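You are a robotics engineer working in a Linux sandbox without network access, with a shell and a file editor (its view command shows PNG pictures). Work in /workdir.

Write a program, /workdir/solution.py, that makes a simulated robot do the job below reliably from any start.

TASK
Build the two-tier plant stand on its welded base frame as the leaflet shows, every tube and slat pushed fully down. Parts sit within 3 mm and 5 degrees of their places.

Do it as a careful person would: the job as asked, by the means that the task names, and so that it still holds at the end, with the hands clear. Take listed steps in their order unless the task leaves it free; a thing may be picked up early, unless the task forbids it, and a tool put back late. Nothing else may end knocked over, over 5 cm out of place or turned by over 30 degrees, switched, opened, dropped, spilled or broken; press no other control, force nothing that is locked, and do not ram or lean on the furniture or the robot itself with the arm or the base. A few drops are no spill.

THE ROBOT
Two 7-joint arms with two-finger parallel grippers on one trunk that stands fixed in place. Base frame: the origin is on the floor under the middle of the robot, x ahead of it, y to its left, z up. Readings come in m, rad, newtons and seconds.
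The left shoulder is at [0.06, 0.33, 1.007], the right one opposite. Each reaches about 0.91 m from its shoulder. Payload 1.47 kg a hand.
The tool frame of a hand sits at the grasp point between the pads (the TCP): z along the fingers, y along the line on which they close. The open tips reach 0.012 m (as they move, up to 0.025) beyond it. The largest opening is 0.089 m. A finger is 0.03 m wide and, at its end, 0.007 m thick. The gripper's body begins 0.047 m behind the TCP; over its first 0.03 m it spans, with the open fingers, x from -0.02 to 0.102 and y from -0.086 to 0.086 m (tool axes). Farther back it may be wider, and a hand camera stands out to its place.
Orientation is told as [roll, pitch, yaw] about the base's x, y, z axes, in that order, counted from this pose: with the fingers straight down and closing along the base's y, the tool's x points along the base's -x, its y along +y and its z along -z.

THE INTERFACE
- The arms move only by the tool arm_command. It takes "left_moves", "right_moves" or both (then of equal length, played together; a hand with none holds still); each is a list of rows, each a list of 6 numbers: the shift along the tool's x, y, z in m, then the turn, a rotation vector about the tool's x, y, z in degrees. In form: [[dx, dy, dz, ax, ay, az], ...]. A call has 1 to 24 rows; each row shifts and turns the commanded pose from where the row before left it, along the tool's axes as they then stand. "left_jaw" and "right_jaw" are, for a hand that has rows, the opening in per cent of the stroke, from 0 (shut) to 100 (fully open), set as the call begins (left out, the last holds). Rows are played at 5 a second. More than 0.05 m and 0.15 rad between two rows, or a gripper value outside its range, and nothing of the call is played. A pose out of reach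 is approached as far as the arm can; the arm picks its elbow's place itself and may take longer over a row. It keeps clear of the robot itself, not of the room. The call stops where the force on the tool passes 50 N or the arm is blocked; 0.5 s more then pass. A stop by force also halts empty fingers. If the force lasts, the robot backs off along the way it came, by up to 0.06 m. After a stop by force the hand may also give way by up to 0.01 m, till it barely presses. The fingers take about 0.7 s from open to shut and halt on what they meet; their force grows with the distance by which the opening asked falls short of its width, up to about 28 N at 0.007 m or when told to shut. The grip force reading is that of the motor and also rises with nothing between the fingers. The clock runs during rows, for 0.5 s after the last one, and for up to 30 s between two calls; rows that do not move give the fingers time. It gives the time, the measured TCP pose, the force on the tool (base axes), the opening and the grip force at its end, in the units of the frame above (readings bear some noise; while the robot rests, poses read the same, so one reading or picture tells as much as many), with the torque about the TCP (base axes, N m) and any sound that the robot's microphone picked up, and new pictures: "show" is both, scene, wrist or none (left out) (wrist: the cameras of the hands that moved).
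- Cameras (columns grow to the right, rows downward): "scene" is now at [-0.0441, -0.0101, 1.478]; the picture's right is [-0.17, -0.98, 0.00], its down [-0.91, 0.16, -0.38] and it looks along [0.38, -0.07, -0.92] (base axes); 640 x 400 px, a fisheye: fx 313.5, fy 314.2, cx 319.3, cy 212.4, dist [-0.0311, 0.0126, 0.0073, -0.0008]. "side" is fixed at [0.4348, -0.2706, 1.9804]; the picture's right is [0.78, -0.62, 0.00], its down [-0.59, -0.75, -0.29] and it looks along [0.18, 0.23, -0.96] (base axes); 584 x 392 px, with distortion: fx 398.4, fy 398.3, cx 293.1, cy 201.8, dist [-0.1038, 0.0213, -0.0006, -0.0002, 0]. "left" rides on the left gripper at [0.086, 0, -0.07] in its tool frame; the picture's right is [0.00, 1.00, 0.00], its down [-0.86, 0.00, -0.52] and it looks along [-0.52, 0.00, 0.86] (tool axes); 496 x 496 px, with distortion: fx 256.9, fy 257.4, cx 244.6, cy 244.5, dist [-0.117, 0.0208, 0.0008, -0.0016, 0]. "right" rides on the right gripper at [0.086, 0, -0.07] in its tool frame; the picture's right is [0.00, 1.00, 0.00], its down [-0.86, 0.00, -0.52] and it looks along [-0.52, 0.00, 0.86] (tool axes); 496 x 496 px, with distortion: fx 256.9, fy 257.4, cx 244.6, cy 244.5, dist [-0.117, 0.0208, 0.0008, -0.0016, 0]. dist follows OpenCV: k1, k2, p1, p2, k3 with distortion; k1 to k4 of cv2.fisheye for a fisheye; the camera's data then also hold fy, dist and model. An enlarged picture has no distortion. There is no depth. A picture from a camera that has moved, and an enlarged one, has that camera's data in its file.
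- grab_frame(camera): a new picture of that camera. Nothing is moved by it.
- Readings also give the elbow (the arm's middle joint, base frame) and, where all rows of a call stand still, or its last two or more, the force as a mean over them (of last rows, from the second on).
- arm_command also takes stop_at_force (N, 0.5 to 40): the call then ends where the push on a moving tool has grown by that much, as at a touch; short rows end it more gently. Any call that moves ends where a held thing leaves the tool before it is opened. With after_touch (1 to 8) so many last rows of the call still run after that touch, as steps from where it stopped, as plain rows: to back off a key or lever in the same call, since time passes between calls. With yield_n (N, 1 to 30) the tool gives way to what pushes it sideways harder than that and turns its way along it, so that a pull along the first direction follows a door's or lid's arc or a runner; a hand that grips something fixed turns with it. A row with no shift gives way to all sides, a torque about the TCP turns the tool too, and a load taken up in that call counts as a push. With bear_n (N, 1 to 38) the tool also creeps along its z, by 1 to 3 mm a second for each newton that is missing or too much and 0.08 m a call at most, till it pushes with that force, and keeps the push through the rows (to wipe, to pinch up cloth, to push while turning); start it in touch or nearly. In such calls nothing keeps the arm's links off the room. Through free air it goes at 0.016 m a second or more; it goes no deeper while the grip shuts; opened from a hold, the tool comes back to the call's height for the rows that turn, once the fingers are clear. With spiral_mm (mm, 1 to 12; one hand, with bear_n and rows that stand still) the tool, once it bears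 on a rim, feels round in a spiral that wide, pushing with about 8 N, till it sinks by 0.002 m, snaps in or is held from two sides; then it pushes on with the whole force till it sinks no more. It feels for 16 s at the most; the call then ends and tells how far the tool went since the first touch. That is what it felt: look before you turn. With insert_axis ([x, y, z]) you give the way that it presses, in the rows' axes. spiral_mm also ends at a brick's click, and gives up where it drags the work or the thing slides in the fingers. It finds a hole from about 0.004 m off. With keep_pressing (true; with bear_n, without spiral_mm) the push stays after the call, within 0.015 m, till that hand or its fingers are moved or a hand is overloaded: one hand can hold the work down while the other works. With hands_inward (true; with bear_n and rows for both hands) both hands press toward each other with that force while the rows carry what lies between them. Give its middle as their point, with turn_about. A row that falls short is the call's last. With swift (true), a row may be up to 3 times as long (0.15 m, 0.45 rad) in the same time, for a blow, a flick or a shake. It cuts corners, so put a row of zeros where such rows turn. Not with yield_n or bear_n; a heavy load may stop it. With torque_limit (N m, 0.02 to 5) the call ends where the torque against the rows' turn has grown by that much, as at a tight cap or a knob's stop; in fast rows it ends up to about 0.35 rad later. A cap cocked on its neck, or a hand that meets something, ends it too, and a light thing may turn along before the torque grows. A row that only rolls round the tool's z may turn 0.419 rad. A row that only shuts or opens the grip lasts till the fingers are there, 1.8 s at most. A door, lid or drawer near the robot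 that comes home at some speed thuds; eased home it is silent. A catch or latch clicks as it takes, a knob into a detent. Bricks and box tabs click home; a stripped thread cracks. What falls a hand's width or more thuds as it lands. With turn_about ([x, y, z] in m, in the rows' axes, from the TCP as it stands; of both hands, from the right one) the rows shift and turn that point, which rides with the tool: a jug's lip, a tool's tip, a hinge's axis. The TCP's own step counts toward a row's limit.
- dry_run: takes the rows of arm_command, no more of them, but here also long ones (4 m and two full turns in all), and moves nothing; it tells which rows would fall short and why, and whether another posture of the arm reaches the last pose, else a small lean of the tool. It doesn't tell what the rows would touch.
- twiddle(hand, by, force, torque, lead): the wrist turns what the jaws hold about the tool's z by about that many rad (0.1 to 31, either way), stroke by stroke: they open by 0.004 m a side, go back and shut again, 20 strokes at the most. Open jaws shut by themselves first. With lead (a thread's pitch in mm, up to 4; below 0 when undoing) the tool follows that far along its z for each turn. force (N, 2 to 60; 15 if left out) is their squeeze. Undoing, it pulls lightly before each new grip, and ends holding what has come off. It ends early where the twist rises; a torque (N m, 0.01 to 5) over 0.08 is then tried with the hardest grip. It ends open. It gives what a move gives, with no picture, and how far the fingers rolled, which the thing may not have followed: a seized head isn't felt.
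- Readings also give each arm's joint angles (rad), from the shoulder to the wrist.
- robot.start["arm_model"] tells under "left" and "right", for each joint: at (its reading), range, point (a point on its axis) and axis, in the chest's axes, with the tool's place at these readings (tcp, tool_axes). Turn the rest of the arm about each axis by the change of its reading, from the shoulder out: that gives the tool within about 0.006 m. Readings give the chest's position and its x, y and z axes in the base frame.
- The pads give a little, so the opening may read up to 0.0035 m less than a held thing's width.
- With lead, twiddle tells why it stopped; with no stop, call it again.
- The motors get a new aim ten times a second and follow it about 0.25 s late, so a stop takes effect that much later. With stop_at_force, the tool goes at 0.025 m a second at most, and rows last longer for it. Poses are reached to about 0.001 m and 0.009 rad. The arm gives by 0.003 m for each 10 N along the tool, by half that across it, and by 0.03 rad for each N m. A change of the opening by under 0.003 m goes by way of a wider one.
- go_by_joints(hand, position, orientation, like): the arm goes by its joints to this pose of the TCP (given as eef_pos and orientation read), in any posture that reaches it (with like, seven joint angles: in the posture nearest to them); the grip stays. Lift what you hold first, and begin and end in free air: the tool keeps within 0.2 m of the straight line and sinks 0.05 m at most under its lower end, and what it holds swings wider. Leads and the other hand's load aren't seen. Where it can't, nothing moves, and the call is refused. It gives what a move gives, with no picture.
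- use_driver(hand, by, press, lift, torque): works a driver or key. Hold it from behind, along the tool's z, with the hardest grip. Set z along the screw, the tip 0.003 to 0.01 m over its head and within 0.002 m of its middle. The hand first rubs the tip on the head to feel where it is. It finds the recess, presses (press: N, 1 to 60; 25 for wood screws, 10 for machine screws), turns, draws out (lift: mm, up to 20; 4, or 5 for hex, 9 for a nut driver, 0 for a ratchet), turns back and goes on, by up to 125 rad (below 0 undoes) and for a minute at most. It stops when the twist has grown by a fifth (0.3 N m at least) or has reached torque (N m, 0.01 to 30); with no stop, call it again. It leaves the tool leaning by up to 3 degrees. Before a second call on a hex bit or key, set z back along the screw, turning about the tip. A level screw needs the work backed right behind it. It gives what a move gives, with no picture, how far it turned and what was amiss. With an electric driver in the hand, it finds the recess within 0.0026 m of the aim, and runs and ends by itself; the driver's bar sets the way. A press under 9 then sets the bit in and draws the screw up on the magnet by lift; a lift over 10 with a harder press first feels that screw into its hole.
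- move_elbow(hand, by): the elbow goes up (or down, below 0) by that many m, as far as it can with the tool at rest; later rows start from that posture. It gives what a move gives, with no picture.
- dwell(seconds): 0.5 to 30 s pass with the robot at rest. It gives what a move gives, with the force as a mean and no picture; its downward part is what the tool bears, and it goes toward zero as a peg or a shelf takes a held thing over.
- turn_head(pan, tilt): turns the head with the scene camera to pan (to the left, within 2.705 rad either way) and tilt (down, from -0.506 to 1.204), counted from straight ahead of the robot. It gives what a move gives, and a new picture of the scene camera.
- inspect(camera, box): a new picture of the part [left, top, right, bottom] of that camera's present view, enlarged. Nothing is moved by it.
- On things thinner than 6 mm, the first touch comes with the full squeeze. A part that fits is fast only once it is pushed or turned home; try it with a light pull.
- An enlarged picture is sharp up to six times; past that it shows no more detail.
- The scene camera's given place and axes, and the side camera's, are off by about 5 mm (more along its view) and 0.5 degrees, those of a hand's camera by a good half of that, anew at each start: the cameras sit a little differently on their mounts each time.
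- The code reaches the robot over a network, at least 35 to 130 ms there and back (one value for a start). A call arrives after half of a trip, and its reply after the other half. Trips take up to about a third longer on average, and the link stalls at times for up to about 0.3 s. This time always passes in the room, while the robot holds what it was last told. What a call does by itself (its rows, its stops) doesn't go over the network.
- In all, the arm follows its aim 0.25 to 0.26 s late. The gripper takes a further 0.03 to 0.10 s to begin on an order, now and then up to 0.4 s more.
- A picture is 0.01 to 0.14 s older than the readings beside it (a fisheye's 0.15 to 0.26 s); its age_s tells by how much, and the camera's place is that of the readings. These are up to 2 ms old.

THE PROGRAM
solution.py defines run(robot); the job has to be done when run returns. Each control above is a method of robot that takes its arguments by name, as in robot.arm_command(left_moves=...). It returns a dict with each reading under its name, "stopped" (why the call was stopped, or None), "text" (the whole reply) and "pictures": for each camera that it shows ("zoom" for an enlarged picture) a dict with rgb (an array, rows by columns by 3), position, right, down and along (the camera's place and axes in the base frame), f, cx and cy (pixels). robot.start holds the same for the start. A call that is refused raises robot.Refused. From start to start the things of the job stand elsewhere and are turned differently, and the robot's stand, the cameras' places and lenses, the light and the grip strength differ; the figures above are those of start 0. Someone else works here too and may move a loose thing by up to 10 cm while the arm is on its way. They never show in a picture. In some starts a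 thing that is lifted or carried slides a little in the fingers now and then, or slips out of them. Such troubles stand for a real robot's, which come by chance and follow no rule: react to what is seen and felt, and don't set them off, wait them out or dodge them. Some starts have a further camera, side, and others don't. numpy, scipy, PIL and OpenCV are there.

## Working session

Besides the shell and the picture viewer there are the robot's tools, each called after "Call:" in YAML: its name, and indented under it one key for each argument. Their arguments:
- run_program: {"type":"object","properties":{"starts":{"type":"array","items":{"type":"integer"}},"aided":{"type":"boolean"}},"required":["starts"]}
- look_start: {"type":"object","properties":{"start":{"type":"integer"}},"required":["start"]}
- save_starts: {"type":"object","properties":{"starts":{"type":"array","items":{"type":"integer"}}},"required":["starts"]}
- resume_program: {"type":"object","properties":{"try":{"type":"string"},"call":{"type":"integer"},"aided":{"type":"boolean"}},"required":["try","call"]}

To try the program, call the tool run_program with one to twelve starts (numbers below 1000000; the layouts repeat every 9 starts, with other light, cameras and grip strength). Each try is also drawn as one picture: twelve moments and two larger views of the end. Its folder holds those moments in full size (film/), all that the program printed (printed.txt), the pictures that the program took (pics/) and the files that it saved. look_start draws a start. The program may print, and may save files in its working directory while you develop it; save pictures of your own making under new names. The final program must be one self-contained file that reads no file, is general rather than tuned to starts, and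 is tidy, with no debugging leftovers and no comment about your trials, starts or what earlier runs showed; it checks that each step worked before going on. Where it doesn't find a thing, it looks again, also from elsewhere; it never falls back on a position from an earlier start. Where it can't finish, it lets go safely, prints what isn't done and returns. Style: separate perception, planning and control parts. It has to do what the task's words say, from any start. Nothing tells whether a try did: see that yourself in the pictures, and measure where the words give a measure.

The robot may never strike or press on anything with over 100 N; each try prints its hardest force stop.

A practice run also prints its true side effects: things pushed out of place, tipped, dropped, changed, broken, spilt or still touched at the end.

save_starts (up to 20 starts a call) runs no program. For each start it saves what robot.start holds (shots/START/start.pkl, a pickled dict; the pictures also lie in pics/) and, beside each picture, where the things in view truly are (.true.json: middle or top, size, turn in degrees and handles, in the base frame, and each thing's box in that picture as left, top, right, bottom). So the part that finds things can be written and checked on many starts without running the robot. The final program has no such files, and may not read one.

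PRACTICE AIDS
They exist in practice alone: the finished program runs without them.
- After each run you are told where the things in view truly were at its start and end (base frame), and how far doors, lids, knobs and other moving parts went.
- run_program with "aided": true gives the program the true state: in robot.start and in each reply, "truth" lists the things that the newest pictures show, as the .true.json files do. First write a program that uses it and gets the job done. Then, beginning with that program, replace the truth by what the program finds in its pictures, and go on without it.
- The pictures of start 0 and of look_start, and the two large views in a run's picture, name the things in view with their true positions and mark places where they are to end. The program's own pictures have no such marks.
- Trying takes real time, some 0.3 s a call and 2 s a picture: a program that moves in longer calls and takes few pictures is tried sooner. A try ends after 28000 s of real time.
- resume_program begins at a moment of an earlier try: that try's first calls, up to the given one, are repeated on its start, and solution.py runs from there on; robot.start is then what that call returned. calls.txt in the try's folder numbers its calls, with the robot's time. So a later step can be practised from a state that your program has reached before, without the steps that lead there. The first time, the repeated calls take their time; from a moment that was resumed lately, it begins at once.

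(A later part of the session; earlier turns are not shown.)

```bash
cd /workdir && sed -n 830,1230p solution.py
```

```text
    found = fit(place, views, others, ON_PINS)
    ends = np.array([X, -X]) * slot.shape.half[0]
    return found, np.linalg.norm(apply(found.pose, ends) - apply(place.pose, ends), axis=1).max()


def take_stock(views, scene):
    """Brings the scene up to date from views of the whole table; whether the stand was found."""
    if update_stand(views, scene, scene.others(), NUDGED).quality < GOOD_FIT and not search_stand(views, scene):
        return False
    for part in list(scene.loose):
        found = fit(part, views, scene.bodies(part), RESTING)
        if found.quality > SURE_FIT:
            part.pose = found.pose
        else:
            scene.loose.remove(part)
    for slot in reversed(list(scene.seated)):
        if not any(other in scene.seated for other in borne_by(slot)):
            found, error = misplacement(slot, views, scene)
            if found.missed > REFUTED or (found.quality > GOOD_FIT and error > 0.004):
                scene.seated.remove(slot)
    for slot in SLOTS:
        if slot in scene.open_slots() and scene.missing(slot.shape) > 0:
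            found, error = misplacement(slot, views, scene)
            if found.quality > 0.7 and error < 0.003:
                scene.seated.append(slot)
    update_holder(views, scene)
    for shape in PARTS:
        search_parts(shape, views, scene)
    return True


def fit_in_hand(body, view, scene):
    """Fits a held part: as it lay between the pads before, or slid down between them, or swung about them. The
    freer a fit, the better the picture has to bear it out."""
    closing = view.tool[:3, 1]
    pivot = view.tool.copy()
    if abs(closing[2]) < 0.8:
        up = unit(Z - closing[2] * closing)
        pivot[:3, :3] = np.c_[np.cross(closing, up), closing, up]
    others = scene.bodies()

    def moved(drop, angle, spread):
        guess = pivot @ shift(z=-drop) @ turn(Y, angle) @ inverse(pivot) @ body.pose
        return fit(Body(body.shape, guess), [view], others, spread, pivot)

    fits = [(1.0, moved(0, 0, GRIPPED))]
    if fits[0][1].missed > 0.08:
        fits += [(0.9, moved(drop, 0, SLID)) for drop in (0.003, 0.009, 0.015, 0.021)]
    if min(found.missed for _, found in fits) > CONFIRMED:
        fits += [(0.7, moved(0.003, angle, SWUNG)) for angle in (0, -8, 8, -16, 16)]
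    return max(fits, key=lambda entry: entry[0] * entry[1].support * (1 - entry[1].missed))[1]

# ======================================================================================================================
# Planning
# ======================================================================================================================

class Kinematics:
    """The joints of one arm, from the model that the robot gives."""

    EASY = np.array([0, 0.6, 0, 1.6, 0, 0.6, 0])
    WEIGHTS = np.array([1, 1, 1, 1, 1, 1, 0.3])
    HAND_LENGTH, WRIST_OFFSET, ARM_LENGTH = 0.247, 0.076, 0.649
    ELBOW_ROOM, WRIST_ROOM = 0.15, 0.06

    def __init__(self, start, hand):
        model = start["arm_model"][hand]
        chest = shift(*start["chest position"])
        chest[:3, :3] = np.array(start["chest axes"]).T
        tool = shift(*model["tcp"])
        tool[:3, :3] = np.array(model["tool_axes"]).T
        self.tool = chest @ tool
        self.zero, self.limits = np.array(model["at"]), np.array(model["range"]).T + [[0.12], [-0.12]]
        self.points = apply(chest, np.array(model["point"]))
        self.axes = unit(np.array(model["axis"]) @ chest[:3, :3].T)

    def forward(self, joints):
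        """The tool's pose, and a point on each joint's axis with that axis."""
        pose, points, axes = np.eye(4), np.empty((7, 3)), np.empty((7, 3))
        for i, angle in enumerate(joints - self.zero):
            points[i], axes[i] = apply(pose, self.points[i]), pose[:3, :3] @ self.axes[i]
            step = np.eye(4)
            step[:3, :3] = cv2.Rodrigues(self.axes[i] * angle)[0]
            step[:3, 3] = self.points[i] - step[:3, :3] @ self.points[i]
            pose = pose @ step
        return pose @ self.tool, points, axes

    def slack(self, tools):
        """How much nearer the shoulder the wrist can be than at full stretch, for one tool pose or many."""
        fingers = tools[..., :3, 2]
        reach = tools[..., :3, 3] - self.HAND_LENGTH * fingers - self.points[0]
        along = (reach * fingers).sum(-1)
        across = np.sqrt(np.maximum((reach * reach).sum(-1) - along ** 2, 0))
        return self.ARM_LENGTH - np.hypot(along, across - self.WRIST_OFFSET)

    def step(self, goal, joints, drift=np.zeros(7)):
        """The change of the joints toward the goal that is nearest to the drift, and the error that it starts from."""
        pose, points, axes = self.forward(joints)
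        error = np.r_[goal[:3, 3] - pose[:3, 3], 0.2 * cv2.Rodrigues(goal[:3, :3] @ pose[:3, :3].T)[0].ravel()]
        jacobian = np.r_[np.cross(axes, pose[:3, 3] - points).T, 0.2 * axes.T]
        change = jacobian.T @ np.linalg.solve(jacobian @ jacobian.T + 1e-4 * np.eye(6), error - jacobian @ drift)
        return change + drift, np.linalg.norm(error)

    def descend(self, goal, joints):
        """Joint angles that reach the goal, found from the given ones and drawn toward an easy posture, or None."""
        for rounds_left in range(70, -1, -1):
            change, error = self.step(goal, joints, (self.EASY - joints) * self.WEIGHTS * 0.15 * (rounds_left > 20))
            joints = np.clip(joints + change * min(1, 0.35 / (np.abs(change).max() + 1e-9)), *self.limits)
        return joints if error < 0.001 else None

    def postures(self, goal):
        """Easy postures for the goal that keep the arm off the walls."""
        wrists = ((0, 0.6, 0), (0, 0.6, 2.4), (0, 0.6, -2.4), (1.4, 1, 0), (-1.4, 1, 0), (0, -0.8, 0))
        for wrist in wrists if self.slack(goal) > 0.003 else []:
            joints = self.descend(goal, np.r_[self.EASY[:4], wrist])
            if joints is not None and np.abs(joints - self.EASY)[[0, 2]].max() < 1.5 and self.has_room(joints, []):
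                yield joints

    def posture(self, goal):
        return next(self.postures(goal), None)

    def can_follow(self, joints, poses, bodies):
        """Whether straight moves through the poses keep the arm smoothly within its range and clear of the bodies.
        In such moves the robot turns its joints as little as it can."""
        for start, goal in pairwise(poses):
            distance, angle = gap(start, goal)
            for share in np.linspace(0, 1, 2 + int(max(distance / 0.01, angle / 0.04)))[1:]:
                change, error = self.step(between(start, goal, share), joints)
                joints = joints + change
                if (error > 0.02 or np.abs(change).max() > 0.35 or (np.clip(joints, *self.limits) != joints).any()
                        or not self.has_room(joints, bodies)):
                    return False
        return True

    def has_room(self, joints, bodies):
        """Whether the arm, from the elbow to the wrist, keeps off the walls and the bodies."""
        points = self.forward(joints)[1]
        spine = np.r_[np.linspace(points[3], points[4], 8), np.linspace(points[4], points[6], 3)]
        return ((np.abs(spine[:, 1]) < WORK_SIDE - np.linspace(self.ELBOW_ROOM, self.WRIST_ROOM, len(spine))).all()
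                and distances(spine, bodies).min() > self.WRIST_ROOM)


class Relief:
    """The height that a thing must keep over each place of the table to stay a margin away from everything."""

    CELL, CORNER, SIZE = 0.005, np.array([0.0, -0.8]), np.array([260, 320])

    def __init__(self, scene, margin, *left_out):
        tops = maximum_filter(self.tops(scene.bodies(*left_out)), 2 * round(margin / self.CELL) + 1)
        self.heights = np.maximum(tops + margin, self.tops([scene.bounds()]))

    def tops(self, bodies):
        places = self.CORNER + np.indices(self.SIZE).reshape(2, -1).T * self.CELL
        eye = np.array([0.7, 0, 1000])
        depth = cast(eye, np.c_[places, np.zeros(len(places))] - eye, bodies)[0]
        return eye[2] * (1 - np.minimum(depth, 1)).reshape(self.SIZE)

    def shortfall(self, points):
        """How much higher each set of points would have to be."""
        index = np.clip(np.rint((points[..., :2] - self.CORNER) / self.CELL).astype(int), 0, self.SIZE - 1)
        return (self.heights[index[..., 0], index[..., 1]] - points[..., 2]).max(-1)


Grasp = namedtuple("Grasp", "pose width cost")
Target = namedtuple("Target", "pose slot cost")
Access = namedtuple("Access", "tool opening way give")
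Move = namedtuple("Move", "hand part grasp pick target")
Drag = namedtuple("Drag", "hand part tool way")
Leg = namedtuple("Leg", "goal posture")

BUILDING_DISTANCE = 0.655  # of the frame's middle from the robot
TIGHT = 0.002  # taken off the room that the gripper keeps, where there is no other way


@cache
def gripper_points(opening, give=0.0):
    """Points on the gripper at an opening, and the room that each should keep."""
    points = surface_points(gripper_shape(opening), 0.006)
    return points, np.interp(points[:, 2], [-0.11, -0.03, 0], [0.008, 0.004, 0.0005]) - give


@cache
def grasps(shape):
    """The ways to grip a part across its length, as tool poses in the part's frame."""
    pad = np.array(list(product(np.linspace(-FINGER_HALF_WIDTH, FINGER_HALF_WIDTH, 16), [0],
                                np.linspace(-0.02, FINGER_REACH, 24))))
    if shape is TUBE:
        leans, offsets, usual = (-60, -68, -30, -22, -15, 0, 15, 30), (0.036, 0.02, 0), -60
    else:
        leans, offsets, usual = (30, 20, 38, 10, 45, 0, 55, -15, -30), (0, 0.02, -0.02, 0.045, -0.045, 0.07, -0.07), 30
    found = []
    for lean, offset, overlap, roll in product(leans, offsets, (0.007, -0.002, -0.007), (0, 90, 180, 270)):
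        width, height = 2 * shape.half[[1, 2] if roll % 180 == 0 else [2, 1]]
        tool = hand_pose((0, 0, 0), 0, lean)
        tool[2, 3] = -height / 2 - overlap - apply(tool, pad)[:, 2].min()
        touching = apply(tool, pad)
        tool[0, 3] = offset - touching[np.abs(touching[:, 2]) < height / 2, 0].mean()
        tool = turn(X, roll) @ tool
        room = distances(apply(tool, gripper_points(round(width + 0.005, 4))[0]), [Body(shape, np.eye(4))]).min()
        shallowness = np.interp(overlap, [-0.007, -0.002, 0], [2.5, 0.3, 0])
        cost = abs(lean - usual) / 40 + abs(offset - offsets[0]) / 0.03 + shallowness
        if room > 0.002:
            found += [Grasp(half @ tool, round(width, 4), cost) for half in HALF_TURNS]
    return found


def is_clear(tools, points, margins, bodies):
    """Whether points that ride with the tool keep their margins from the bodies at all these tool poses."""
    for tool in tools:
        placed = apply(tool, points)
        centre, radius = (placed.max(0) + placed.min(0)) / 2, np.linalg.norm(np.ptp(placed, axis=0)) / 2
        for body in bodies:
            beyond = np.abs(apply(inverse(body.pose), centre) - body.shape.boxes[:, :3]) - body.shape.boxes[:, 3:6]
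            near = body.shape.boxes[np.linalg.norm(np.maximum(beyond, 0), axis=1) < radius + np.max(margins)]
            if len(near) and (distances(placed, [Body(Shape("near", near), body.pose)]) < margins).any():
                return False
    return True


@contextmanager
def supposing(body, pose):
    """Lets a body be at another pose for a while."""
    now, body.pose = body.pose, pose
    try:
        yield
    finally:
        body.pose = now


def along(tool, way, lengths):
    return [shift(*(way * length)) @ tool for length in lengths]


class Planner:
    """Chooses hands, grasps and paths that are within reach and clear of everything known."""

    WAY_LENGTH = 0.06

    def __init__(self, start, scene):
        self.scene = scene
        self.arms = {hand: Kinematics(start, hand) for hand in HANDS}
        self.tried = []  # the moves that ended in a setback, and where their parts lay

    def remember(self, move):
        """Notes a move, so that what keeps failing gives way to something else."""
        self.tried.append((move, move.part.position.copy()))

    def tries(self, hand, tools):
        """How often a move of the hand that had about these tool poses has failed."""
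        moves = [move for move, _ in self.tried if isinstance(move, Move) and move.hand == hand]
        failed = [tool for move in moves for tool in (move.pick.tool, move.target.pose @ move.grasp.pose)]
        return sum(np.exp(-(((tools - tool) / [0.5, 0.5, 0.5, 0.03]) ** 2).sum((-2, -1))) for tool in failed)

    def tried_on(self, part):
        """The moves that have left the part where it is."""
        return [move for move, position in self.tried if np.linalg.norm(position - part.position) < 0.004]

    def is_futile(self, part, way):
        """Whether drawing a part this way has failed to move it before, or would lead back to where it lay."""
        return (any(unit(way) @ unit(move.way) > 0.8 for move in self.tried_on(part) if isinstance(move, Drag))
                or any(np.linalg.norm(part.position + way - position) < 0.008 for _, position in self.tried))

    def obstacles(self, *left_out):
        return self.scene.bodies(*left_out) + [self.scene.bounds()]

    def strain(self, hand, tools):
        """How awkward tool poses are for a hand; infinite where they plainly can't be taken."""
        slack = self.arms[hand].slack(tools)
        outward = SIDES[HANDS.index(hand)]
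        corners = np.array([(0.102, 0, -0.047), (0, 0.05, -0.04), (0, -0.05, -0.04), (0, 0, FINGER_REACH)])
        lowest = (tools[..., 2, :3] @ corners.T).min(-1) + tools[..., 2, 3]
        cost = (np.maximum(0.04 - slack, 0) * 25 + np.maximum(tools[..., 2, 2] + 0.75, 0)
                + np.maximum(-tools[..., 0, 0], 0) + np.maximum(-tools[..., 2, 0], 0)
                + np.maximum(outward * tools[..., 1, 2], 0) + np.maximum(-outward * tools[..., 1, 3], 0) * 3)
        tries = self.tries(hand, tools)
        possible = (slack > 0.012) & (tools[..., 2, 2] < 0.2) & (lowest > self.scene.height) & (tries < 2.5)
        return np.where(possible, cost + 2 * np.maximum(tries - 1, 0), np.inf)

    def can_take(self, hand, tool):
        """Whether the arm has a posture for the tool pose that touches nothing."""
        joints = self.arms[hand].posture(tool)
        return joints is not None and self.arms[hand].has_room(joints, self.scene.bodies())

    def access(self, hand, part, grasp, obstacles, give):
        """The opening and the way by which the hand can come to a grasp of the part and leave it, or None. The give
        is taken off the room that the gripper keeps from the obstacles."""
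        tool = part.pose @ grasp.pose
        closing = tool[:3, 1]
        ways = ([unit(Z - closing[2] * closing)] if abs(closing[2]) < 0.8 else []) + [-tool[:3, 2]]
        if not is_clear([tool], *gripper_points(round(grasp.width + 0.005, 4), give), obstacles):
            return None
        for way, extra in product(ways, (0.016, 0.01, 0.005)):
            opening = round(grasp.width + extra, 4)
            points, margins = gripper_points(opening, give)
            path = along(tool, way, np.linspace(0, self.WAY_LENGTH, 6))
            if (is_clear(path, points, margins, obstacles) and self.arms[hand].slack(path[-1]) > 0.005
                    and is_clear(along(tool, way, (0.005, 0.01, 0.015, 0.025)), points, 0.0018 - give / 2, [part])):
                return Access(tool, opening, way, give) if self.can_take(hand, tool) else None
        return None

    def pick(self, hand, part, grasp):
        """The Access for taking a part with a grasp and lifting it, or None. A tight one is given two tries."""
        obstacles, tool = self.obstacles(part), part.pose @ grasp.pose
        for give in (0.0, TIGHT) if len(self.tried_on(part)) < 2 else (0.0,):
            access = self.access(hand, part, grasp, obstacles, give)
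            if access and is_clear(along(tool, Z, (0.02, 0.04)), *gripper_points(grasp.width, give), obstacles):
                return access
        return None

    def place(self, hand, part, grasp, target, give=0.0):
        """The Access for setting a held part down on a target from above and letting it go, or None."""
        obstacles = self.obstacles(part)
        tool = target.pose @ grasp.pose
        lowering = along(tool, Z, (0.0, 0.02, 0.04))
        others = [other for other in self.scene.loose if other is not part]
        if (self.arms[hand].slack(lowering[-1]) > 0.005
                and is_clear(lowering, *gripper_points(grasp.width, give), obstacles)
                and is_clear(along(target.pose, Z, (0.0, 0.02)), part_points(part.shape), 0.002, others)
                and is_clear(along(target.pose, Z, (0.04, 0.08, 0.12)), part_points(part.shape), 0.002, obstacles)):
            return self.access(hand, Body(part.shape, target.pose), grasp, obstacles, give)
        return None

    def slot_targets(self, slots):
        return [Target(self.scene.frame.pose @ slot.pose @ symmetry, slot, 1.5 * rank)
                for rank, slot in enumerate(slots) for symmetry in slot.shape.symmetries]

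    def best_move(self, parts, targets):
        """The easiest way to bring one of the parts to one of the targets with a single grasp, or None."""
        options = grasps(parts[0].shape)
        poses, costs = np.array([grasp.pose for grasp in options]), np.array([grasp.cost for grasp in options])
        picking = np.array([[self.strain(hand, part.pose @ poses) + self.reluctance(part) for part in parts]
                            for hand in HANDS])
        placing = np.array([[self.strain(hand, target.pose @ poses) + target.cost for target in targets]
                            for hand in HANDS])
        total = picking[:, :, None] + placing[:, None] + costs
        picks = {}
        for _ in range(3000):
            h, p, t, g = np.unravel_index(total.argmin(), total.shape)
            if np.isinf(total[h, p, t, g]):
                break
            hand, part = HANDS[h], parts[p]
            if (h, p, g) not in picks:
                picks[h, p, g] = pick = self.pick(hand, part, options[g])
                total[h, p, :, g] += 4 * pick.give / TIGHT if pick else np.inf
            elif self.place(hand, part, options[g], targets[t]):
                return Move(hand, part, options[g], picks[h, p, g], targets[t])
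            else:
                total[h, p, t, g] = np.inf
        return None

    def is_by_stand(self, part):
        offset = np.abs(apply(inverse(self.scene.frame.pose), part.position))
        return offset[0] < CORNER_X + 0.17 and offset[1] < CORNER_Y + 0.06

    def reluctance(self, part):
        """Parts that lie on or by the stand go first, then the nearer ones."""
        return 2 * (abs(part.position[1]) + part.position[0]) - 8 * self.is_by_stand(part)

    def resting_places(self, part):
        """Free places on the table for a part, each as its pose at rest and the Targets that lead to that. A slat
        that is let go at a tilt falls flat."""
        shape, scene = part.shape, self.scene
        attitudes = {SLAT: [np.eye(4)], TUBE: [turn(Y, -90), np.eye(4)], RAIL: [turn(X, a) for a in (0, 90, -90)]}
        releases = [(0, 0.0, 0)] + [(45, 0.007, 3), (-45, 0.007, 3)] * (shape is SLAT)
        spots = product((0.68, 0.62, 0.75), (0.24, -0.24, 0.3, -0.3, 0.37, -0.37, 0.44, -0.44), (0, 45, -45, 90))
        spots = sorted(spots, key=lambda spot: (abs(spot[2]), abs(spot[1])))
        obstacles = self.obstacles(part)[1:]
        for (x, y, yaw), attitude in product(spots, attitudes[shape]):
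            rest = lowered(Body(shape, shift(x, y) @ turn(Z, yaw) @ attitude), scene.height)
            on_table = apply(rest, part_points(shape))[:, 0].min() > scene.front + 0.04
            if on_table and is_clear([rest], part_points(shape), 0.03, obstacles):
                poses = [(lowered(Body(shape, rest @ turn(X, tilt)), scene.height + height), cost)
                         for tilt, height, cost in releases]
                yield rest, [Target(pose @ alike, None, cost) for pose, cost in poses for alike in shape.symmetries]

    def can_grip(self, part):
        options = grasps(part.shape)
        poses = part.pose @ np.array([grasp.pose for grasp in options])
        return any(self.pick(hand, part, options[g])
                   for hand in HANDS for g in np.flatnonzero(np.isfinite(self.strain(hand, poses))))

    def set_aside(self, part, slots=None):
        """A move that puts a part on a free place, from which one of the slots can be filled if any are given."""
        for rest, targets in islice(self.resting_places(part), 60 * self.can_grip(part)):
            move = self.best_move([part], targets)
            with supposing(part, rest):
                if move and (not slots or self.is_workable(self.best_move([part], self.slot_targets(slots)))):
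                    return move
        return None

    def within_grasp(self, part, shifts):
        """For each of many level shifts of a part, whether a hand could grip it there from above."""
        relief, found = Relief(self.scene, 0.005, part), np.zeros(len(shifts), bool)
        for grasp in grasps(part.shape):
            tool = part.pose @ grasp.pose
            if grasp.cost < 3 and tool[2, 2] < -0.5:
                tools = np.tile(tool, (len(shifts), 1, 1))
                tools[:, :3, 3] += shifts
                due = ~found & (np.minimum(*(self.strain(hand, tools) for hand in HANDS)) < 2)
                points = gripper_points(round(grasp.width + 0.005, 4))[0]
                points = apply(tool, points[points[:, 2] > -0.12][::3])
                found[due] = relief.shortfall(points + shifts[due, None]) < 0.005
```

```bash
cd /workdir && sed -n 1230,1600p solution.py
```

```text
                found[due] = relief.shortfall(points + shifts[due, None]) < 0.005
        return found

    def leeway(self, part, shifts):
        """For each of many level shifts of a part, how far it would be from the other things on the table."""
        things, raised = self.obstacles(part)[1:], Body(part.shape, shift(z=0.002) @ part.pose)
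        points = apply(raised.pose, np.random.default_rng(0).permutation(part_points(part.shape))[:120])
        middles = np.vstack([apply(thing.pose, thing.shape.boxes[:, :3]) for thing in things])
        room = np.r_[distances((points[:, None] + shifts).reshape(-1, 3), things),
                     distances((middles[:, None] - shifts).reshape(-1, 3), [raised]) - PIN[0] / 2]
        return room.reshape(-1, len(shifts)).min(0)

    def drag_ways(self, part):
        """Straight shifts along the easiest ways by which a part can slide to where it can be gripped and moved;
        then along those to where it only seems to have more room."""
        cell, nearest = 0.01, apply(part.pose, part_points(part.shape))[:, 0].min()
        shifts = np.array(list(product(range(-25, 21), range(-35, 36), [0]))) * cell
        shifts = shifts[shifts[:, 0] >= min(self.scene.front + 0.02 - nearest, 0)]
        tree, origin, room = KDTree(shifts), np.linalg.norm(shifts, axis=1).argmin(), self.leeway(part, shifts)
        steps = tree.sparse_distance_matrix(tree, 1.5 * cell, output_type="coo_matrix")
        least = min(room[origin], 0) - 0.002
        tolls = np.where(room > least, np.interp(room, [0, 0.015], [2, 1]), 60)
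        costs, before = dijkstra(steps.multiply(tolls), indices=origin, return_predecessors=True)
        handy = self.within_grasp(part, shifts) & (room > least)
        costs, goals, tried = np.where(handy, costs + 2 * (steps @ ~handy), np.inf), [], {origin}
        while len(goals) < 20 and np.isfinite(costs.min()):
            goals.append(costs.argmin())
            costs[tree.query_ball_point(shifts[goals[-1]], 1.5 * cell)] = np.inf

        @cache
        def tightness(goal):
            with supposing(part, shift(*shifts[goal]) @ part.pose):
                move = self.set_aside(part)
            return move.pick.give if move else np.inf

        for place in (goal for limit in (0, TIGHT, np.inf) for goal in goals if tightness(goal) <= limit):
            while place not in tried:
                tried.add(place)
                if self.leeway(part, np.linspace(0, shifts[place], 40)).min() > least:
                    yield shifts[place]
                place = before[place]

    def drag(self, part):
        """A Drag for a part that can't be gripped where it lies, or None."""
        obstacles, tools = self.obstacles(part), []
        points, margins = gripper_points(0.0)
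        for offset, heading, lean in product((0, 0.5, -0.5, 0.85, -0.85), range(0, 360, 30), (15, 30, 45, 60)):
            above = apply(part.pose, offset * part.shape.half[0] * X) + 0.3 * Z
            tool = hand_pose((0, 0, 0), heading, lean)
            tip = apply(tool, np.array([-FINGER_HALF_WIDTH, 0, FINGER_REACH]))
            tools.append((abs(offset) * 2, shift(*(above - cast(above, -Z[None], [part])[0] * Z - tip)) @ tool))
        options = sorted(((cost + self.strain(hand, tool), hand, tool) for cost, tool in tools for hand in HANDS),
                         key=lambda option: option[0])
        options = [(hand, tool) for cost, hand, tool in options if np.isfinite(cost)
                   and is_clear(along(tool, Z, (0, 0.02, 0.04)), points, margins, obstacles)
                   and is_clear([tool], points, margins - 0.004, [part])]
        options = list(islice((option for option in options if self.can_take(*option)), 40))
        for way in self.drag_ways(part) if options else []:
            for hand, tool in [] if self.is_futile(part, way) else options:
                path = along(tool, way, np.linspace(1, 0, 2 + int(np.linalg.norm(way) / 0.015)))
                if (np.isfinite(self.strain(hand, path[0])) and is_clear(path, points, margins, obstacles)
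                        and self.can_take(hand, path[0])):
                    return Drag(hand, part, tool, way)
        return None

    def blockers(self, part):
        """The loose parts next to a part, nearest first, if it could be moved once they were gone."""
        points = apply(part.pose, part_points(part.shape))
        gaps = {other: distances(points, [other]).min() for other in self.scene.loose if other is not part}
        near = sorted((other for other in gaps if gaps[other] < 0.07), key=gaps.get)
        with ExitStack() as stack:
            for other in near:
                stack.enter_context(supposing(other, shift(z=-1) @ other.pose))
            return near if near and self.set_aside(part) else []

    def moves(self, slots):
        """What may be done toward filling one of the slots, the most direct first: to take a part there; to put one
        down where that can be done from; to free one; to clear the stand's surroundings; to shift one at all. Parts
        on or by the stand come first, while there is most room."""
        parts = sorted((part for part in self.scene.loose if part.shape is slots[0].shape), key=self.reluctance)
        for choice in filter(None, ([part for part in parts if self.is_by_stand(part)], parts)):
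            yield self.best_move(choice, self.slot_targets(slots))
            yield from (self.set_aside(part, slots) for part in choice[:2])
            stuck = [part for part in choice if not self.set_aside(part)]
            yield from (self.set_aside(other) for part in stuck for other in self.blockers(part))
            yield from map(self.drag, stuck)
        for other in self.scene.loose:
            if parts and other not in parts and self.is_by_stand(other):
                yield self.set_aside(other) or self.drag(other)
        yield from map(self.set_aside, parts)

    def next_move(self, slots):
        """The first Move or Drag that turns out possible, or None."""
        return next(filter(self.is_workable, self.moves(slots)), None)

    def is_workable(self, move):
        """Whether there is a move and, if it tips a part over, a way to carry that."""
        if not isinstance(move, Move):
            return move is not None
        start, goal = (shift(z=0.04) @ tool for tool in (move.pick.tool, move.target.pose @ move.grasp.pose))
        if start[2, :3] @ goal[2, :3] > 0.7:
            return True
        joints, load = self.arms[move.hand].posture(move.pick.tool), Body(move.part.shape, inverse(move.grasp.pose))
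        return bool(self.route(move.hand, joints, start, goal, move.grasp.width, load))

    def arch(self, hand, way, points, relief):
        """The poses of a way, raised until the points that ride with the tool pass over everything, as far as the
        arm can reach; and a cost, which is less for a low and short way that keeps from the table's edge."""
        steps = np.array([between(a, b, share) for a, b in pairwise(way) for share in np.linspace(0, 1, 25)])
        level, floor = steps[:, :3, 3] * [1, 1, 0], min(way[0][2, 3], way[-1][2, 3])
        needed = max(relief.shortfall(points @ steps[:, :3, :3].transpose(0, 2, 1) + level[:, None]).max(), floor)
        lengths = np.linalg.norm(np.diff(level, axis=0), axis=1) + 1e-6
        exposure = np.average(np.maximum(self.scene.front + 0.14 - level[1:, 0], 0), weights=lengths)
        for height in np.linspace(min(needed, max(floor, self.scene.height + 0.4)), floor, 16):
            poses = [shift(z=height - pose[2, 3]) @ pose for pose in way]
            poses[0], poses[-1] = (max(poses[end], way[end], key=lambda pose: pose[2, 3]) for end in (0, -1))
            if min(self.arms[hand].slack(poses[end]) for end in (0, -1)) > 0.003:
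                break
        return poses, 4 * needed + 20 * max(needed - height, 0) + lengths.sum() + 2 * exposure + 0.01 * len(way)

    def ways(self, hand, joints, start, goal, points, bends):
        """Poses through which the tool may go over to the goal: on the best of the bent ways, straight, or turning
        as it would if all joints turned evenly."""
        arm, relief, direct = self.arms[hand], Relief(self.scene, 0.015), [start, goal]
        bent = []
        for bend in bends:
            lengths = [np.linalg.norm(pose[:2, 3] - bend) + 1e-6 for pose in direct]
            middle = between(start, goal, lengths[0] / sum(lengths))
            bent.append([start, shift(*(bend - middle[:2, 3])) @ middle, goal])
        yield min((self.arch(hand, way, points, relief) for way in [direct] + bent), key=lambda arch: arch[1])[0]
        yield self.arch(hand, direct, points, relief)[0]
        shares = (0.2, 0.4, 0.6, 0.8)
        for posture in arm.postures(goal):
            swung = [arm.forward(joints + share * (posture - joints))[0] for share in shares]
            offsets = [between(start, goal, share)[:3, 3] - pose[:3, 3] for share, pose in zip(shares, swung)]
            for straightness in (1, 0.5, 0):
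                middle = [shift(*(straightness * offset)) @ pose for offset, pose in zip(offsets, swung)]
                poses = self.arch(hand, [start, *middle, goal], points, relief)[0]
                if all(relief.shortfall(apply(pose, points)) < 0.005 for pose in poses):
                    yield poses

    def route(self, hand, joints, start, goal, opening, load=None):
        """The Legs that lead up, over and down to the goal. An empty hand swings over into an easy posture; a load,
        posed in the tool's frame, is carried in straight moves, or else swung where there is height enough."""
        arm, points, bends = self.arms[hand], gripper_points(round(opening, 2))[0], []
        posture = arm.posture(goal)
        if load:
            points = np.r_[points, apply(load.pose, part_points(load.shape))][::2]
            bends = np.array(list(product(np.arange(0.58, 0.76, 0.025), np.arange(-0.36, 0.37, 0.04))))
        if load or posture is None or np.abs(posture - joints).max() < 0.5:
            for poses in self.ways(hand, joints, start, goal, points, bends):
                if arm.can_follow(joints, [start, *poses, goal], self.scene.bodies()):
                    return [Leg(pose, None) for pose in [*poses, goal]]
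        relief = Relief(self.scene, 0.06)
        up, over = self.arch(hand, [start, goal], points, relief)[0]
        passing = (apply(between(up, over, share), points) for share in np.linspace(0, 1, 9))
        if load and max(map(relief.shortfall, passing)) > 0.01:
            return []
        return [Leg(up, None), Leg(over, posture), Leg(goal, None)]

    def inspection_pose(self, hand, tool, part):
        """A tool pose near the given one at which a held upright hangs over bare table and shows its lower end."""
        things, inward = self.scene.bodies()[1:], self.scene.front + 0.1 - part.position[0]
        offsets = sorted(product(np.arange(-0.06, 0.07, 0.015), repeat=2),
                         key=lambda offset: np.hypot(*offset) + max(inward - offset[0], 0))
        for offset in offsets:
            moved = shift(*offset, 0)
            eye, foot = apply(moved @ tool, np.array([0.086, 0, -0.07])), apply(moved, part.position - TUBE.half[0] * Z)
            behind = foot + (foot - eye) * (self.scene.height - foot[2]) / (foot[2] - eye[2])
            if (behind[0] > self.scene.front + 0.03 and distances(np.linspace(foot, behind, 5), things).min() > 0.022
                    and self.arms[hand].slack(moved @ tool) > 0.008
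                    and is_clear([moved @ tool], *gripper_points(BAR), things)):
                return moved @ tool
        return tool

    def building_place(self):
        """The frame's pose for building, near enough for the hands to lie along the slats, and what is in the way."""
        now, options = self.scene.frame.pose, []
        points = apply(shift(z=0.001), part_points(FRAME))
        holder = self.scene.holder
        roomy = 0.0 if holder is None else np.sign(holder.position[1]) * min(abs(holder.position[1]) - 0.235, 0)
        for y in sorted(np.arange(-0.025, 0.026, 0.005), key=lambda y: abs(y - roomy)):
            goal = shift(BUILDING_DISTANCE, y, self.scene.height)
            path = [between(now, goal, share) for share in np.linspace(0.2, 1, 5)]
            in_the_way = [body for body in self.scene.others()[1:] if not is_clear(path, points, 0.008, [body])]
            options.append((goal, in_the_way))
        return min(options, key=lambda option: len(option[1]))


# ======================================================================================================================
# Control
# ======================================================================================================================

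class Setback(Exception):
    """Something didn't go as planned, and the scene has to be looked over."""

    def __init__(self, what, weight=1):
        super().__init__(what)
        self.weight = weight


class Arm:
    """Moves one arm and checks each reply."""

    FINGERS_DOWN = np.diag([-1.0, 1.0, -1.0])
    STILL = [0.0] * 6

    def __init__(self, robot, hand):
        self.robot, self.hand = robot, hand
        self.mount, self.grey = np.zeros(6), None
        self.held_width = None
        self.note(robot.start)

    def note(self, reply):
        """Takes the readings of a reply; whether the call ended at a touch that it was asked to feel for."""
        self.tool = shift(*reply[f"{self.hand}_eef_pos"])
        orientation = Rotation.from_euler("xyz", reply[f"{self.hand}_orientation"])
        self.tool[:3, :3] = orientation.as_matrix() @ self.FINGERS_DOWN
        self.opening = reply[f"{self.hand}_grip_width"]
        self.joints, self.force = np.array(reply[f"{self.hand}_joint angles"]), np.array(reply[f"{self.hand}_force"])
        stopped = reply["stopped"] or ""
        if self.held_width and ("left the tool" in stopped or self.opening < self.held_width / 2):
            self.held_width = None
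            raise Setback(f"the part slipped out of the {self.hand} hand")
        if "blocked" in stopped or "passed its limit" in stopped:
            raise Setback(f"the {self.hand} arm was stopped: {stopped}")
        return bool(stopped)

    def command(self, rows, opening=None, **options):
        options[f"{self.hand}_moves"] = rows
        if opening is not None:
            options[f"{self.hand}_jaw"] = float(np.clip(100 * opening / STROKE, 0, 100))
        try:
            return self.robot.arm_command(**options)
        except self.robot.Refused as refusal:
            raise Setback(f"the {self.hand} arm refused a move: {refusal}") from None

    def play(self, rows, **options):
        """Plays any number of rows; whether they ended at a touch."""
        return any(self.note(self.command(rows[first:first + 24], **options)) for first in range(0, len(rows), 24))

    def move(self, goal, step=0.03, touch=None):
        """Goes straight to the goal, by so much a row; with a touch force, whether it ended at such a touch."""
        distance, angle = gap(self.tool, goal)
        count = int(max(distance / step, angle / 0.11)) + 1
        poses = [between(self.tool, goal, share) for share in np.linspace(0, 1, count + 1)]
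        rows = [(twist_of(inverse(a) @ b) / [1, 1, 1, DEGREE, DEGREE, DEGREE]).tolist() for a, b in pairwise(poses)]
        return self.play(rows, **({"stop_at_force": touch} if touch else {}))

    def glide(self, goal, touch=6):
        """A short move close to things, which mustn't meet any."""
        if self.move(goal, 0.005, touch):
            raise Setback(f"the {self.hand} hand touched something on its way")

    def settle(self, goal):
        """Takes out what is left of the way to the goal."""
        for _ in range(2):
            distance, angle = gap(self.tool, goal)
            if distance < 0.0013 and angle < 0.01:
                return
            self.glide(goal)
        distance, angle = gap(self.tool, goal)
        if distance > 0.004 or angle > 0.04:
            raise Setback(f"the {self.hand} hand can't take its pose")

    def swing(self, goal, posture):
        """Goes to the goal by the joints, into the given posture; whether the robot took that on."""
        orientation = Rotation.from_matrix(goal[:3, :3] @ self.FINGERS_DOWN).as_euler("xyz")
        try:
            self.note(self.robot.go_by_joints(hand=self.hand, position=goal[:3, 3].tolist(),
                                              orientation=orientation.tolist(), like=posture.tolist()))
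        except self.robot.Refused:
            return False
        return True

    def open(self, opening):
        self.held_width = None
        self.note(self.command([self.STILL], opening))

    def grip(self, width):
        """Shuts the fingers on a part of that width."""
        self.note(self.command([self.STILL], 0))
        if not -0.004 < self.opening - width < 0.003:
            raise Setback(f"the {self.hand} hand shut to {self.opening * 1000:.0f} mm instead of {width * 1000:.0f} mm")
        self.held_width = width

    def push(self, goal, force):
        """Goes down slowly toward the goal, up to that force; whether something bore the push."""
        return self.move(goal, 0.003, touch=force) or self.force[2] > force / 3

    def feel_down(self, force):
        """Bears down and feels round until what the hand holds sinks in."""
        down = (-self.tool[2, :3]).tolist()
        self.note(self.command([self.STILL] * 3, bear_n=force, spiral_mm=5, insert_axis=down))

    def wipe(self, way, force):
        """Moves level by the way, bearing down all along."""
        count = int(np.linalg.norm(way) / 0.006) + 1
        row = [*(way @ self.tool[:3, :3] / count).tolist(), 0.0, 0.0, 0.0]
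        self.play([self.STILL] * 2 + [row] * count, bear_n=force, insert_axis=(-self.tool[2, :3]).tolist())

    def look(self):
        reply = self.command([self.STILL] * 2, show="wrist")
        self.note(reply)
        picture = reply["pictures"][self.hand]
        if self.grey is None:
            self.grey = colour_cast(picture["rgb"])
        return View(self.hand, picture, self.tool, self.opening, self.mount, self.grey)


# ======================================================================================================================
# The job
# ======================================================================================================================

class Builder:
    """Works through the leaflet, and looks the table over after every setback."""

    PATIENCE = 20  # setbacks in a row, by their weight, without getting any further

    def __init__(self, robot):
        self.scene = Scene()
        self.planner = Planner(robot.start, self.scene)
        self.arms = {hand: Arm(robot, hand) for hand in HANDS}
        self.active = None
        self.surveys = 0

    # ---------------------------------------------------------------------------------------------------- getting about

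    def over_table(self, hand, x, y, height, heading, lean):
        """A tool pose that is mirrored for the right hand."""
        side = SIDES[HANDS.index(hand)]
        return hand_pose((x, side * y, self.scene.height + height), side * heading, lean)

    def waiting_pose(self, hand):
        return self.over_table(hand, 0.54, 0.37, 0.32, 0, 35)

    def use(self, hand):
        """The arm for the next piece of work, after the other one has made room."""
        if self.active not in (None, hand):
            self.travel(self.arms[self.active], self.waiting_pose(self.active))
        self.active = hand
        return self.arms[hand]

    def travel(self, arm, goal, load=None):
        """Goes up, over and down to the goal. A load is the held part, posed in the tool's frame."""
        for leg in self.planner.route(arm.hand, arm.joints, arm.tool, goal, arm.opening, load):
            distance, angle = gap(arm.tool, leg.goal)
            if leg.posture is not None and arm.swing(*leg):
                continue
            if leg.posture is not None and load:
                raise Setback(f"the {arm.hand} arm has no way to carry the {load.shape.name} there")
            if distance > 0.003 or angle > 0.02:
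                arm.move(leg.goal)
        distance, angle = gap(arm.tool, goal)
        if distance > 0.02 or angle > 0.1:
            raise Setback(f"the {arm.hand} hand fell short of its goal")

    def unfold(self):
        """Brings both hands from wherever they start to their waiting poses."""
        for hand in reversed(HANDS):
            arm, goal = self.arms[hand], self.waiting_pose(hand)
            if not arm.swing(goal, self.planner.arms[hand].posture(goal)):
                arm.move(goal)

    # ---------------------------------------------------------------------------------------------------------- looking

    def look_from(self, spots):
        """A view of each hand from each of the spots, which are given for a hand as for over_table."""
        views = []
        for hand in sorted(HANDS, key=lambda hand: hand != self.active):
            arm = self.use(hand)
```

```bash
cd /workdir && sed -n 1600,1889p solution.py
```

```text
            arm = self.use(hand)
            for pose in (self.over_table(hand, *spot) for spot in spots[hand]):
                if self.planner.arms[hand].slack(pose) > 0.01:
                    self.travel(arm, pose)
                    if arm.opening > 0.002:
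                        arm.open(0)
                    views.append(arm.look())
        return views

    def overview(self):
        """Views of the whole table, from other places each time."""
        dx, dy = ((0, 0), (0.03, -0.04), (-0.03, 0.03), (0.04, 0.03), (-0.02, -0.05))[self.surveys % 5]
        spots = [(0.56, 0.33, 0.29, 0, 35), (0.7, 0.36, 0.26, 0, 25), (0.6, 0.12, 0.29, 0, 35)]
        if self.scene.seated:
            spots[2:] = [(0.72, 0.14, 0.28, -20, 30), (0.54, 0.08, 0.27, 0, 45)]
        self.surveys += 1
        return self.look_from({hand: [(x + dx, y + dy, *rest) for x, y, *rest in spots] for hand in HANDS})

    def close_views(self, body):
        x, y = body.position[:2]
        spots = (-0.055, 0, 0.18, 0, 22), (-0.065, 0.07, 0.18, -90, 30), (-0.095, 0.02, 0.19, -20, 55)
        return self.look_from({hand: [(x + dx, side * y + dy, *rest) for dx, dy, *rest in spots]
                               for hand, side in zip(HANDS, SIDES)})

    def first_look(self):
        """Finds the frame, and by it the table's height and the errors of the camera mounts; then the parts."""
        scene, views = self.scene, self.overview()
        pose = first_sight(views, scene)
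        if pose is None:
            raise Setback("the base frame isn't to be seen")
        scene.frame = Body(FRAME, pose)
        close = self.close_views(scene.frame)
        calibration = calibrate(views + close, scene)
        if calibration is None:
            scene.frame = None
            raise Setback("the views of the base frame don't agree")
        mounts, scene.frame.pose = calibration
        for view in views + close:
            view.remount(mounts[view.hand])
        for hand, arm in self.arms.items():
            arm.mount = mounts[hand]
        scene.height = scene.frame.position[2]
        scene.front = table_front(views, scene)
        take_stock(views, scene)

    def survey(self):
        """Looks the table over, and again from other places while a part is unaccounted for."""
        for _ in range(3):
            if not self.scene.frame:
                self.first_look()
            elif not take_stock(self.overview(), self.scene):
                raise Setback("the stand isn't to be seen")
            if all(self.scene.missing(shape) <= 0 for shape in PARTS):
                return

    def check_stand(self, view, spread):
        if update_stand([view], self.scene, self.scene.others(), spread).missed > REFUTED:
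            raise Setback("the stand isn't where it should be")

    # ------------------------------------------------------------------------------------------------- moving the frame

    def bring_frame(self):
        """Draws the frame by its near bar to where the hands can lie along the slats."""
        scene = self.scene
        goal, in_the_way = self.planner.building_place()
        for part in in_the_way:
            move = part in scene.loose and (self.planner.set_aside(part) or self.planner.drag(part))
            if move:
                return self.attempt(move)
        arm, hold = self.use("left"), hand_pose((-CORNER_X, 0, 0.034), -90, 30)
        self.travel(arm, shift(z=0.09) @ scene.frame.pose @ hold)
        arm.open(0.04)
        self.check_stand(arm.look(), NUDGED)
        tool = scene.frame.pose @ hold
        arm.move(shift(z=0.04) @ tool)
        arm.settle(shift(z=0.04) @ tool)
        arm.glide(tool)
        arm.grip(BAR)
        self.check_stand(arm.look(), RESTING)
        grip = inverse(scene.frame.pose) @ arm.tool
        stuck = arm.move(goal @ grip, 0.005, touch=20)
        scene.frame.pose = levelled(arm.tool @ inverse(grip), scene.height)
        arm.open(0.04)
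        arm.move(shift(z=0.09) @ arm.tool)
        self.check_stand(arm.look(), NUDGED)
        if stuck:
            raise Setback("the base frame is stuck")

    # ------------------------------------------------------------------------------------------------- handling a part

    def pick_up(self, arm, move):
        """Takes the part, with a close look before and after the grip; the part as posed in the tool's frame."""
        scene, part, access = self.scene, move.part, move.pick
        self.travel(arm, along(access.tool, access.way, [Planner.WAY_LENGTH])[0])
        arm.open(access.opening)
        found = fit(part, [arm.look()], scene.bodies(part), RESTING)
        if found.missed > REFUTED or gap(found.pose, part.pose)[0] > 0.008:
            raise Setback(f"the {part.shape.name} isn't where it was")
        if found.quality > GOOD_FIT:
            part.pose = found.pose
        tool = part.pose @ move.grasp.pose
        near = along(tool, access.way, [0.035])[0]
        arm.glide(near)
        arm.settle(near)
        if arm.move(tool, 0.005, touch=5) and gap(arm.tool, tool)[0] > 0.004:
            raise Setback(f"the fingers met something beside the {part.shape.name}")
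        arm.grip(move.grasp.width)
        scene.loose.remove(part)
        off_the_mark = motion(twist_of(inverse(tool) @ arm.tool) * [1, 0, 1, 0, 1, 0])
        load = Body(part.shape, inverse(move.grasp.pose @ off_the_mark))
        if not self.check_load(arm, load, arm.look()):
            raise Setback(f"the {part.shape.name} isn't in the hand as it should be")
        if arm.move(shift(z=0.035) @ arm.tool, 0.005, touch=20):
            raise Setback(f"the {part.shape.name} is caught")
        return load

    def check_load(self, arm, load, view):
        """Takes from the view how the part lies in the hand now; false if it isn't there to be seen."""
        found = fit_in_hand(Body(load.shape, arm.tool @ load.pose), view, self.scene)
        if found.missed < CONFIRMED and found.support > 12:
            load.pose = inverse(arm.tool) @ found.pose
        return found.missed < REFUTED

    def choose_target(self, arm, load, targets):
        """The first of the targets that the part can be brought to as it lies in the hand, with its Access."""
        grasp, part = Grasp(inverse(load.pose), round(arm.held_width, 4), 0), Body(load.shape, arm.tool @ load.pose)
        for target in targets:
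            if np.isfinite(self.planner.strain(arm.hand, shift(z=0.004) @ target.pose @ grasp.pose)):
                access = (self.planner.place(arm.hand, part, grasp, target)
                          or self.planner.place(arm.hand, part, grasp, target, give=0.004))
                if access:
                    return target, access
        return None, None

    def seat(self, arm, load, target):
        """Lines the part up over its pins or plugs and pushes it down; whether it went home."""
        scene, slot = self.scene, target.slot
        place = inverse(scene.frame.pose) @ target.pose

        def tool_at(height):
            return shift(z=height) @ scene.frame.pose @ place @ inverse(load.pose)

        def height_now():
            return arm.tool[2, 3] - tool_at(0)[2, 3]

        for attempt in range(3):
            hover = tool_at(slot.depth + 0.012)
            if load.shape is TUBE:
                hover = self.planner.inspection_pose(arm.hand, hover, Body(TUBE, hover @ load.pose))
            if attempt == 0:
                self.travel(arm, shift(z=0.015) @ hover, load)
            arm.move(hover, 0.005, touch=6)
            view = arm.look()
            if not self.check_load(arm, load, view):
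                return False
            stand = update_stand([view], scene, scene.others() + [Body(load.shape, arm.tool @ load.pose)])
            target = target._replace(pose=scene.frame.pose @ place)
            if stand.missed > REFUTED or not self.choose_target(arm, load, [target])[0]:
                return False
            if gap(arm.tool, tool_at(slot.depth + 0.012))[0] > 0.006:
                arm.move(tool_at(slot.depth + 0.012), 0.01)
            if not arm.move(tool_at(slot.depth + 0.004), 0.005, touch=6):
                arm.settle(tool_at(slot.depth + 0.004))
            borne = arm.push(tool_at(-0.012), 12)
            if 0.004 < height_now() < slot.depth + 0.004:
                arm.feel_down(18)
            if borne and -0.008 < height_now() < 0.004:
                return True
            arm.move(shift(z=slot.depth + 0.012 - height_now()) @ arm.tool, 0.005)
        return False

    def let_go(self, arm, access):
        arm.open(min(access.opening, arm.held_width + 0.01))
        arm.move(along(arm.tool, access.way, [0.02])[0], 0.006)
        arm.move(along(arm.tool, access.way, [Planner.WAY_LENGTH - 0.01])[0], 0.02)

    def set_down(self, arm, load, targets):
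        """Lays the held part on the first free place that suits the grip."""
        target, access = self.choose_target(arm, load, targets)
        if not target:
            raise Setback(f"there is no place to put the {load.shape.name}")
        self.travel(arm, shift(z=0.025) @ access.tool, load)
        arm.move(shift(z=-0.002) @ access.tool, 0.004, touch=5)
        self.let_go(arm, access)

    def draw_along(self, arm, drag):
        """Sets the shut fingertips on a part and draws it along."""
        self.travel(arm, shift(z=0.04) @ drag.tool)
        arm.open(0)
        if arm.move(shift(z=-0.01) @ drag.tool, 0.005, touch=3):
            arm.wipe(drag.way, 6)
        arm.move(shift(z=0.03) @ arm.tool, 0.01)

    def carry_out(self, move):
        """Takes one part to the stand, or to a better place on the table."""
        scene, arm = self.scene, self.use(move.hand)
        if isinstance(move, Drag):
            self.draw_along(arm, move)
            raise Setback(f"the {move.part.shape.name} couldn't be gripped where it lay, and was drawn aside")
        load = self.pick_up(arm, move)
        if move.target.slot:
            targets = [move.target] + self.planner.slot_targets(scene.open_slots())
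            target, access = self.choose_target(arm, load, targets)
            if target and self.seat(arm, load, target):
                self.let_go(arm, access)
                scene.seated.append(target.slot)
                view = arm.look()
                update_stand([view], scene, scene.others())
                found, error = misplacement(target.slot, [view], scene)
                if found.missed > REFUTED or (found.quality > GOOD_FIT and error > 0.009):
                    raise Setback(f"{target.slot.name} doesn't look seated")
                print(f"{target.slot.name} is in place")
                return
        part = Body(load.shape, arm.tool @ load.pose)
        spare = (target for _, targets in self.planner.resting_places(part) for target in targets)
        self.set_down(arm, load, spare if move.target.slot else [move.target, *spare])
        raise Setback(f"the {load.shape.name} was put down, to be taken anew")

    def attempt(self, move):
        try:
            self.carry_out(move)
        except Setback:
            self.planner.remember(move)
            raise

    # ---------------------------------------------------------------------------------------------------- the whole job

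    def back_off(self):
        """Lowers whatever is still held until it rests, lets go, and takes the hand up."""
        arm = self.arms[self.active]
        if arm.held_width:
            arm.move(shift(z=self.scene.height + 0.02 - arm.tool[2, 3]) @ arm.tool, 0.005, touch=5)
        if 0.002 < arm.opening < STROKE / 2:
            arm.open(arm.opening + 0.007)
        way = Z if abs(arm.tool[2, 1]) < 0.8 else -arm.tool[:3, 2]
        arm.move(along(arm.tool, way, [0.05])[0], 0.005, touch=15)

    def advance(self):
        """Does the next thing that is to be done."""
        scene, slots = self.scene, self.scene.open_slots()
        offset = scene.frame.position[:2] - (BUILDING_DISTANCE, 0)
        if not scene.seated and (np.abs(offset) > (0.012, 0.035)).any():
            return self.bring_frame()
        move = self.planner.next_move(slots)
        if not move:
            self.planner.tried.clear()
            raise Setback(f"no part is to be had for {slots[0].name}", weight=5)
        self.attempt(move)

    def build(self):
        """Goes on until a last look shows the stand complete, or until setbacks keep it from getting any further."""
        setbacks, furthest = 0, 0
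        while setbacks < self.PATIENCE:
            try:
                if self.active:
                    self.back_off()
                else:
                    self.unfold()
                self.survey()
                while self.scene.open_slots():
                    self.advance()
                self.survey()
                if not self.scene.open_slots():
                    return True
                raise Setback("the last look shows a part out of place")
            except Setback as setback:
                print(f"setback: {setback}")
                setbacks = setback.weight + (0 if len(self.scene.seated) > furthest else setbacks)
                furthest = max(furthest, len(self.scene.seated))
        return False

    def withdraw(self, done):
        try:
            if self.active and not done:
                self.back_off()
            for hand, arm in self.arms.items():
                self.travel(arm, self.waiting_pose(hand))
        except Setback as setback:
            print(f"the hands may not be clear: {setback}")


def run(robot):
    builder = Builder(robot)
    done = builder.build()
    builder.withdraw(done)
    if done:
        print("the plant stand is built")
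    else:
        left = [slot.name for slot in SLOTS if slot not in builder.scene.seated]
        print("not done:", ", ".join(left) or "the last check")
```

```bash
cd /workdir && cp solution.py /tmp/solution_final_a.py
```

```text
(no output)
```

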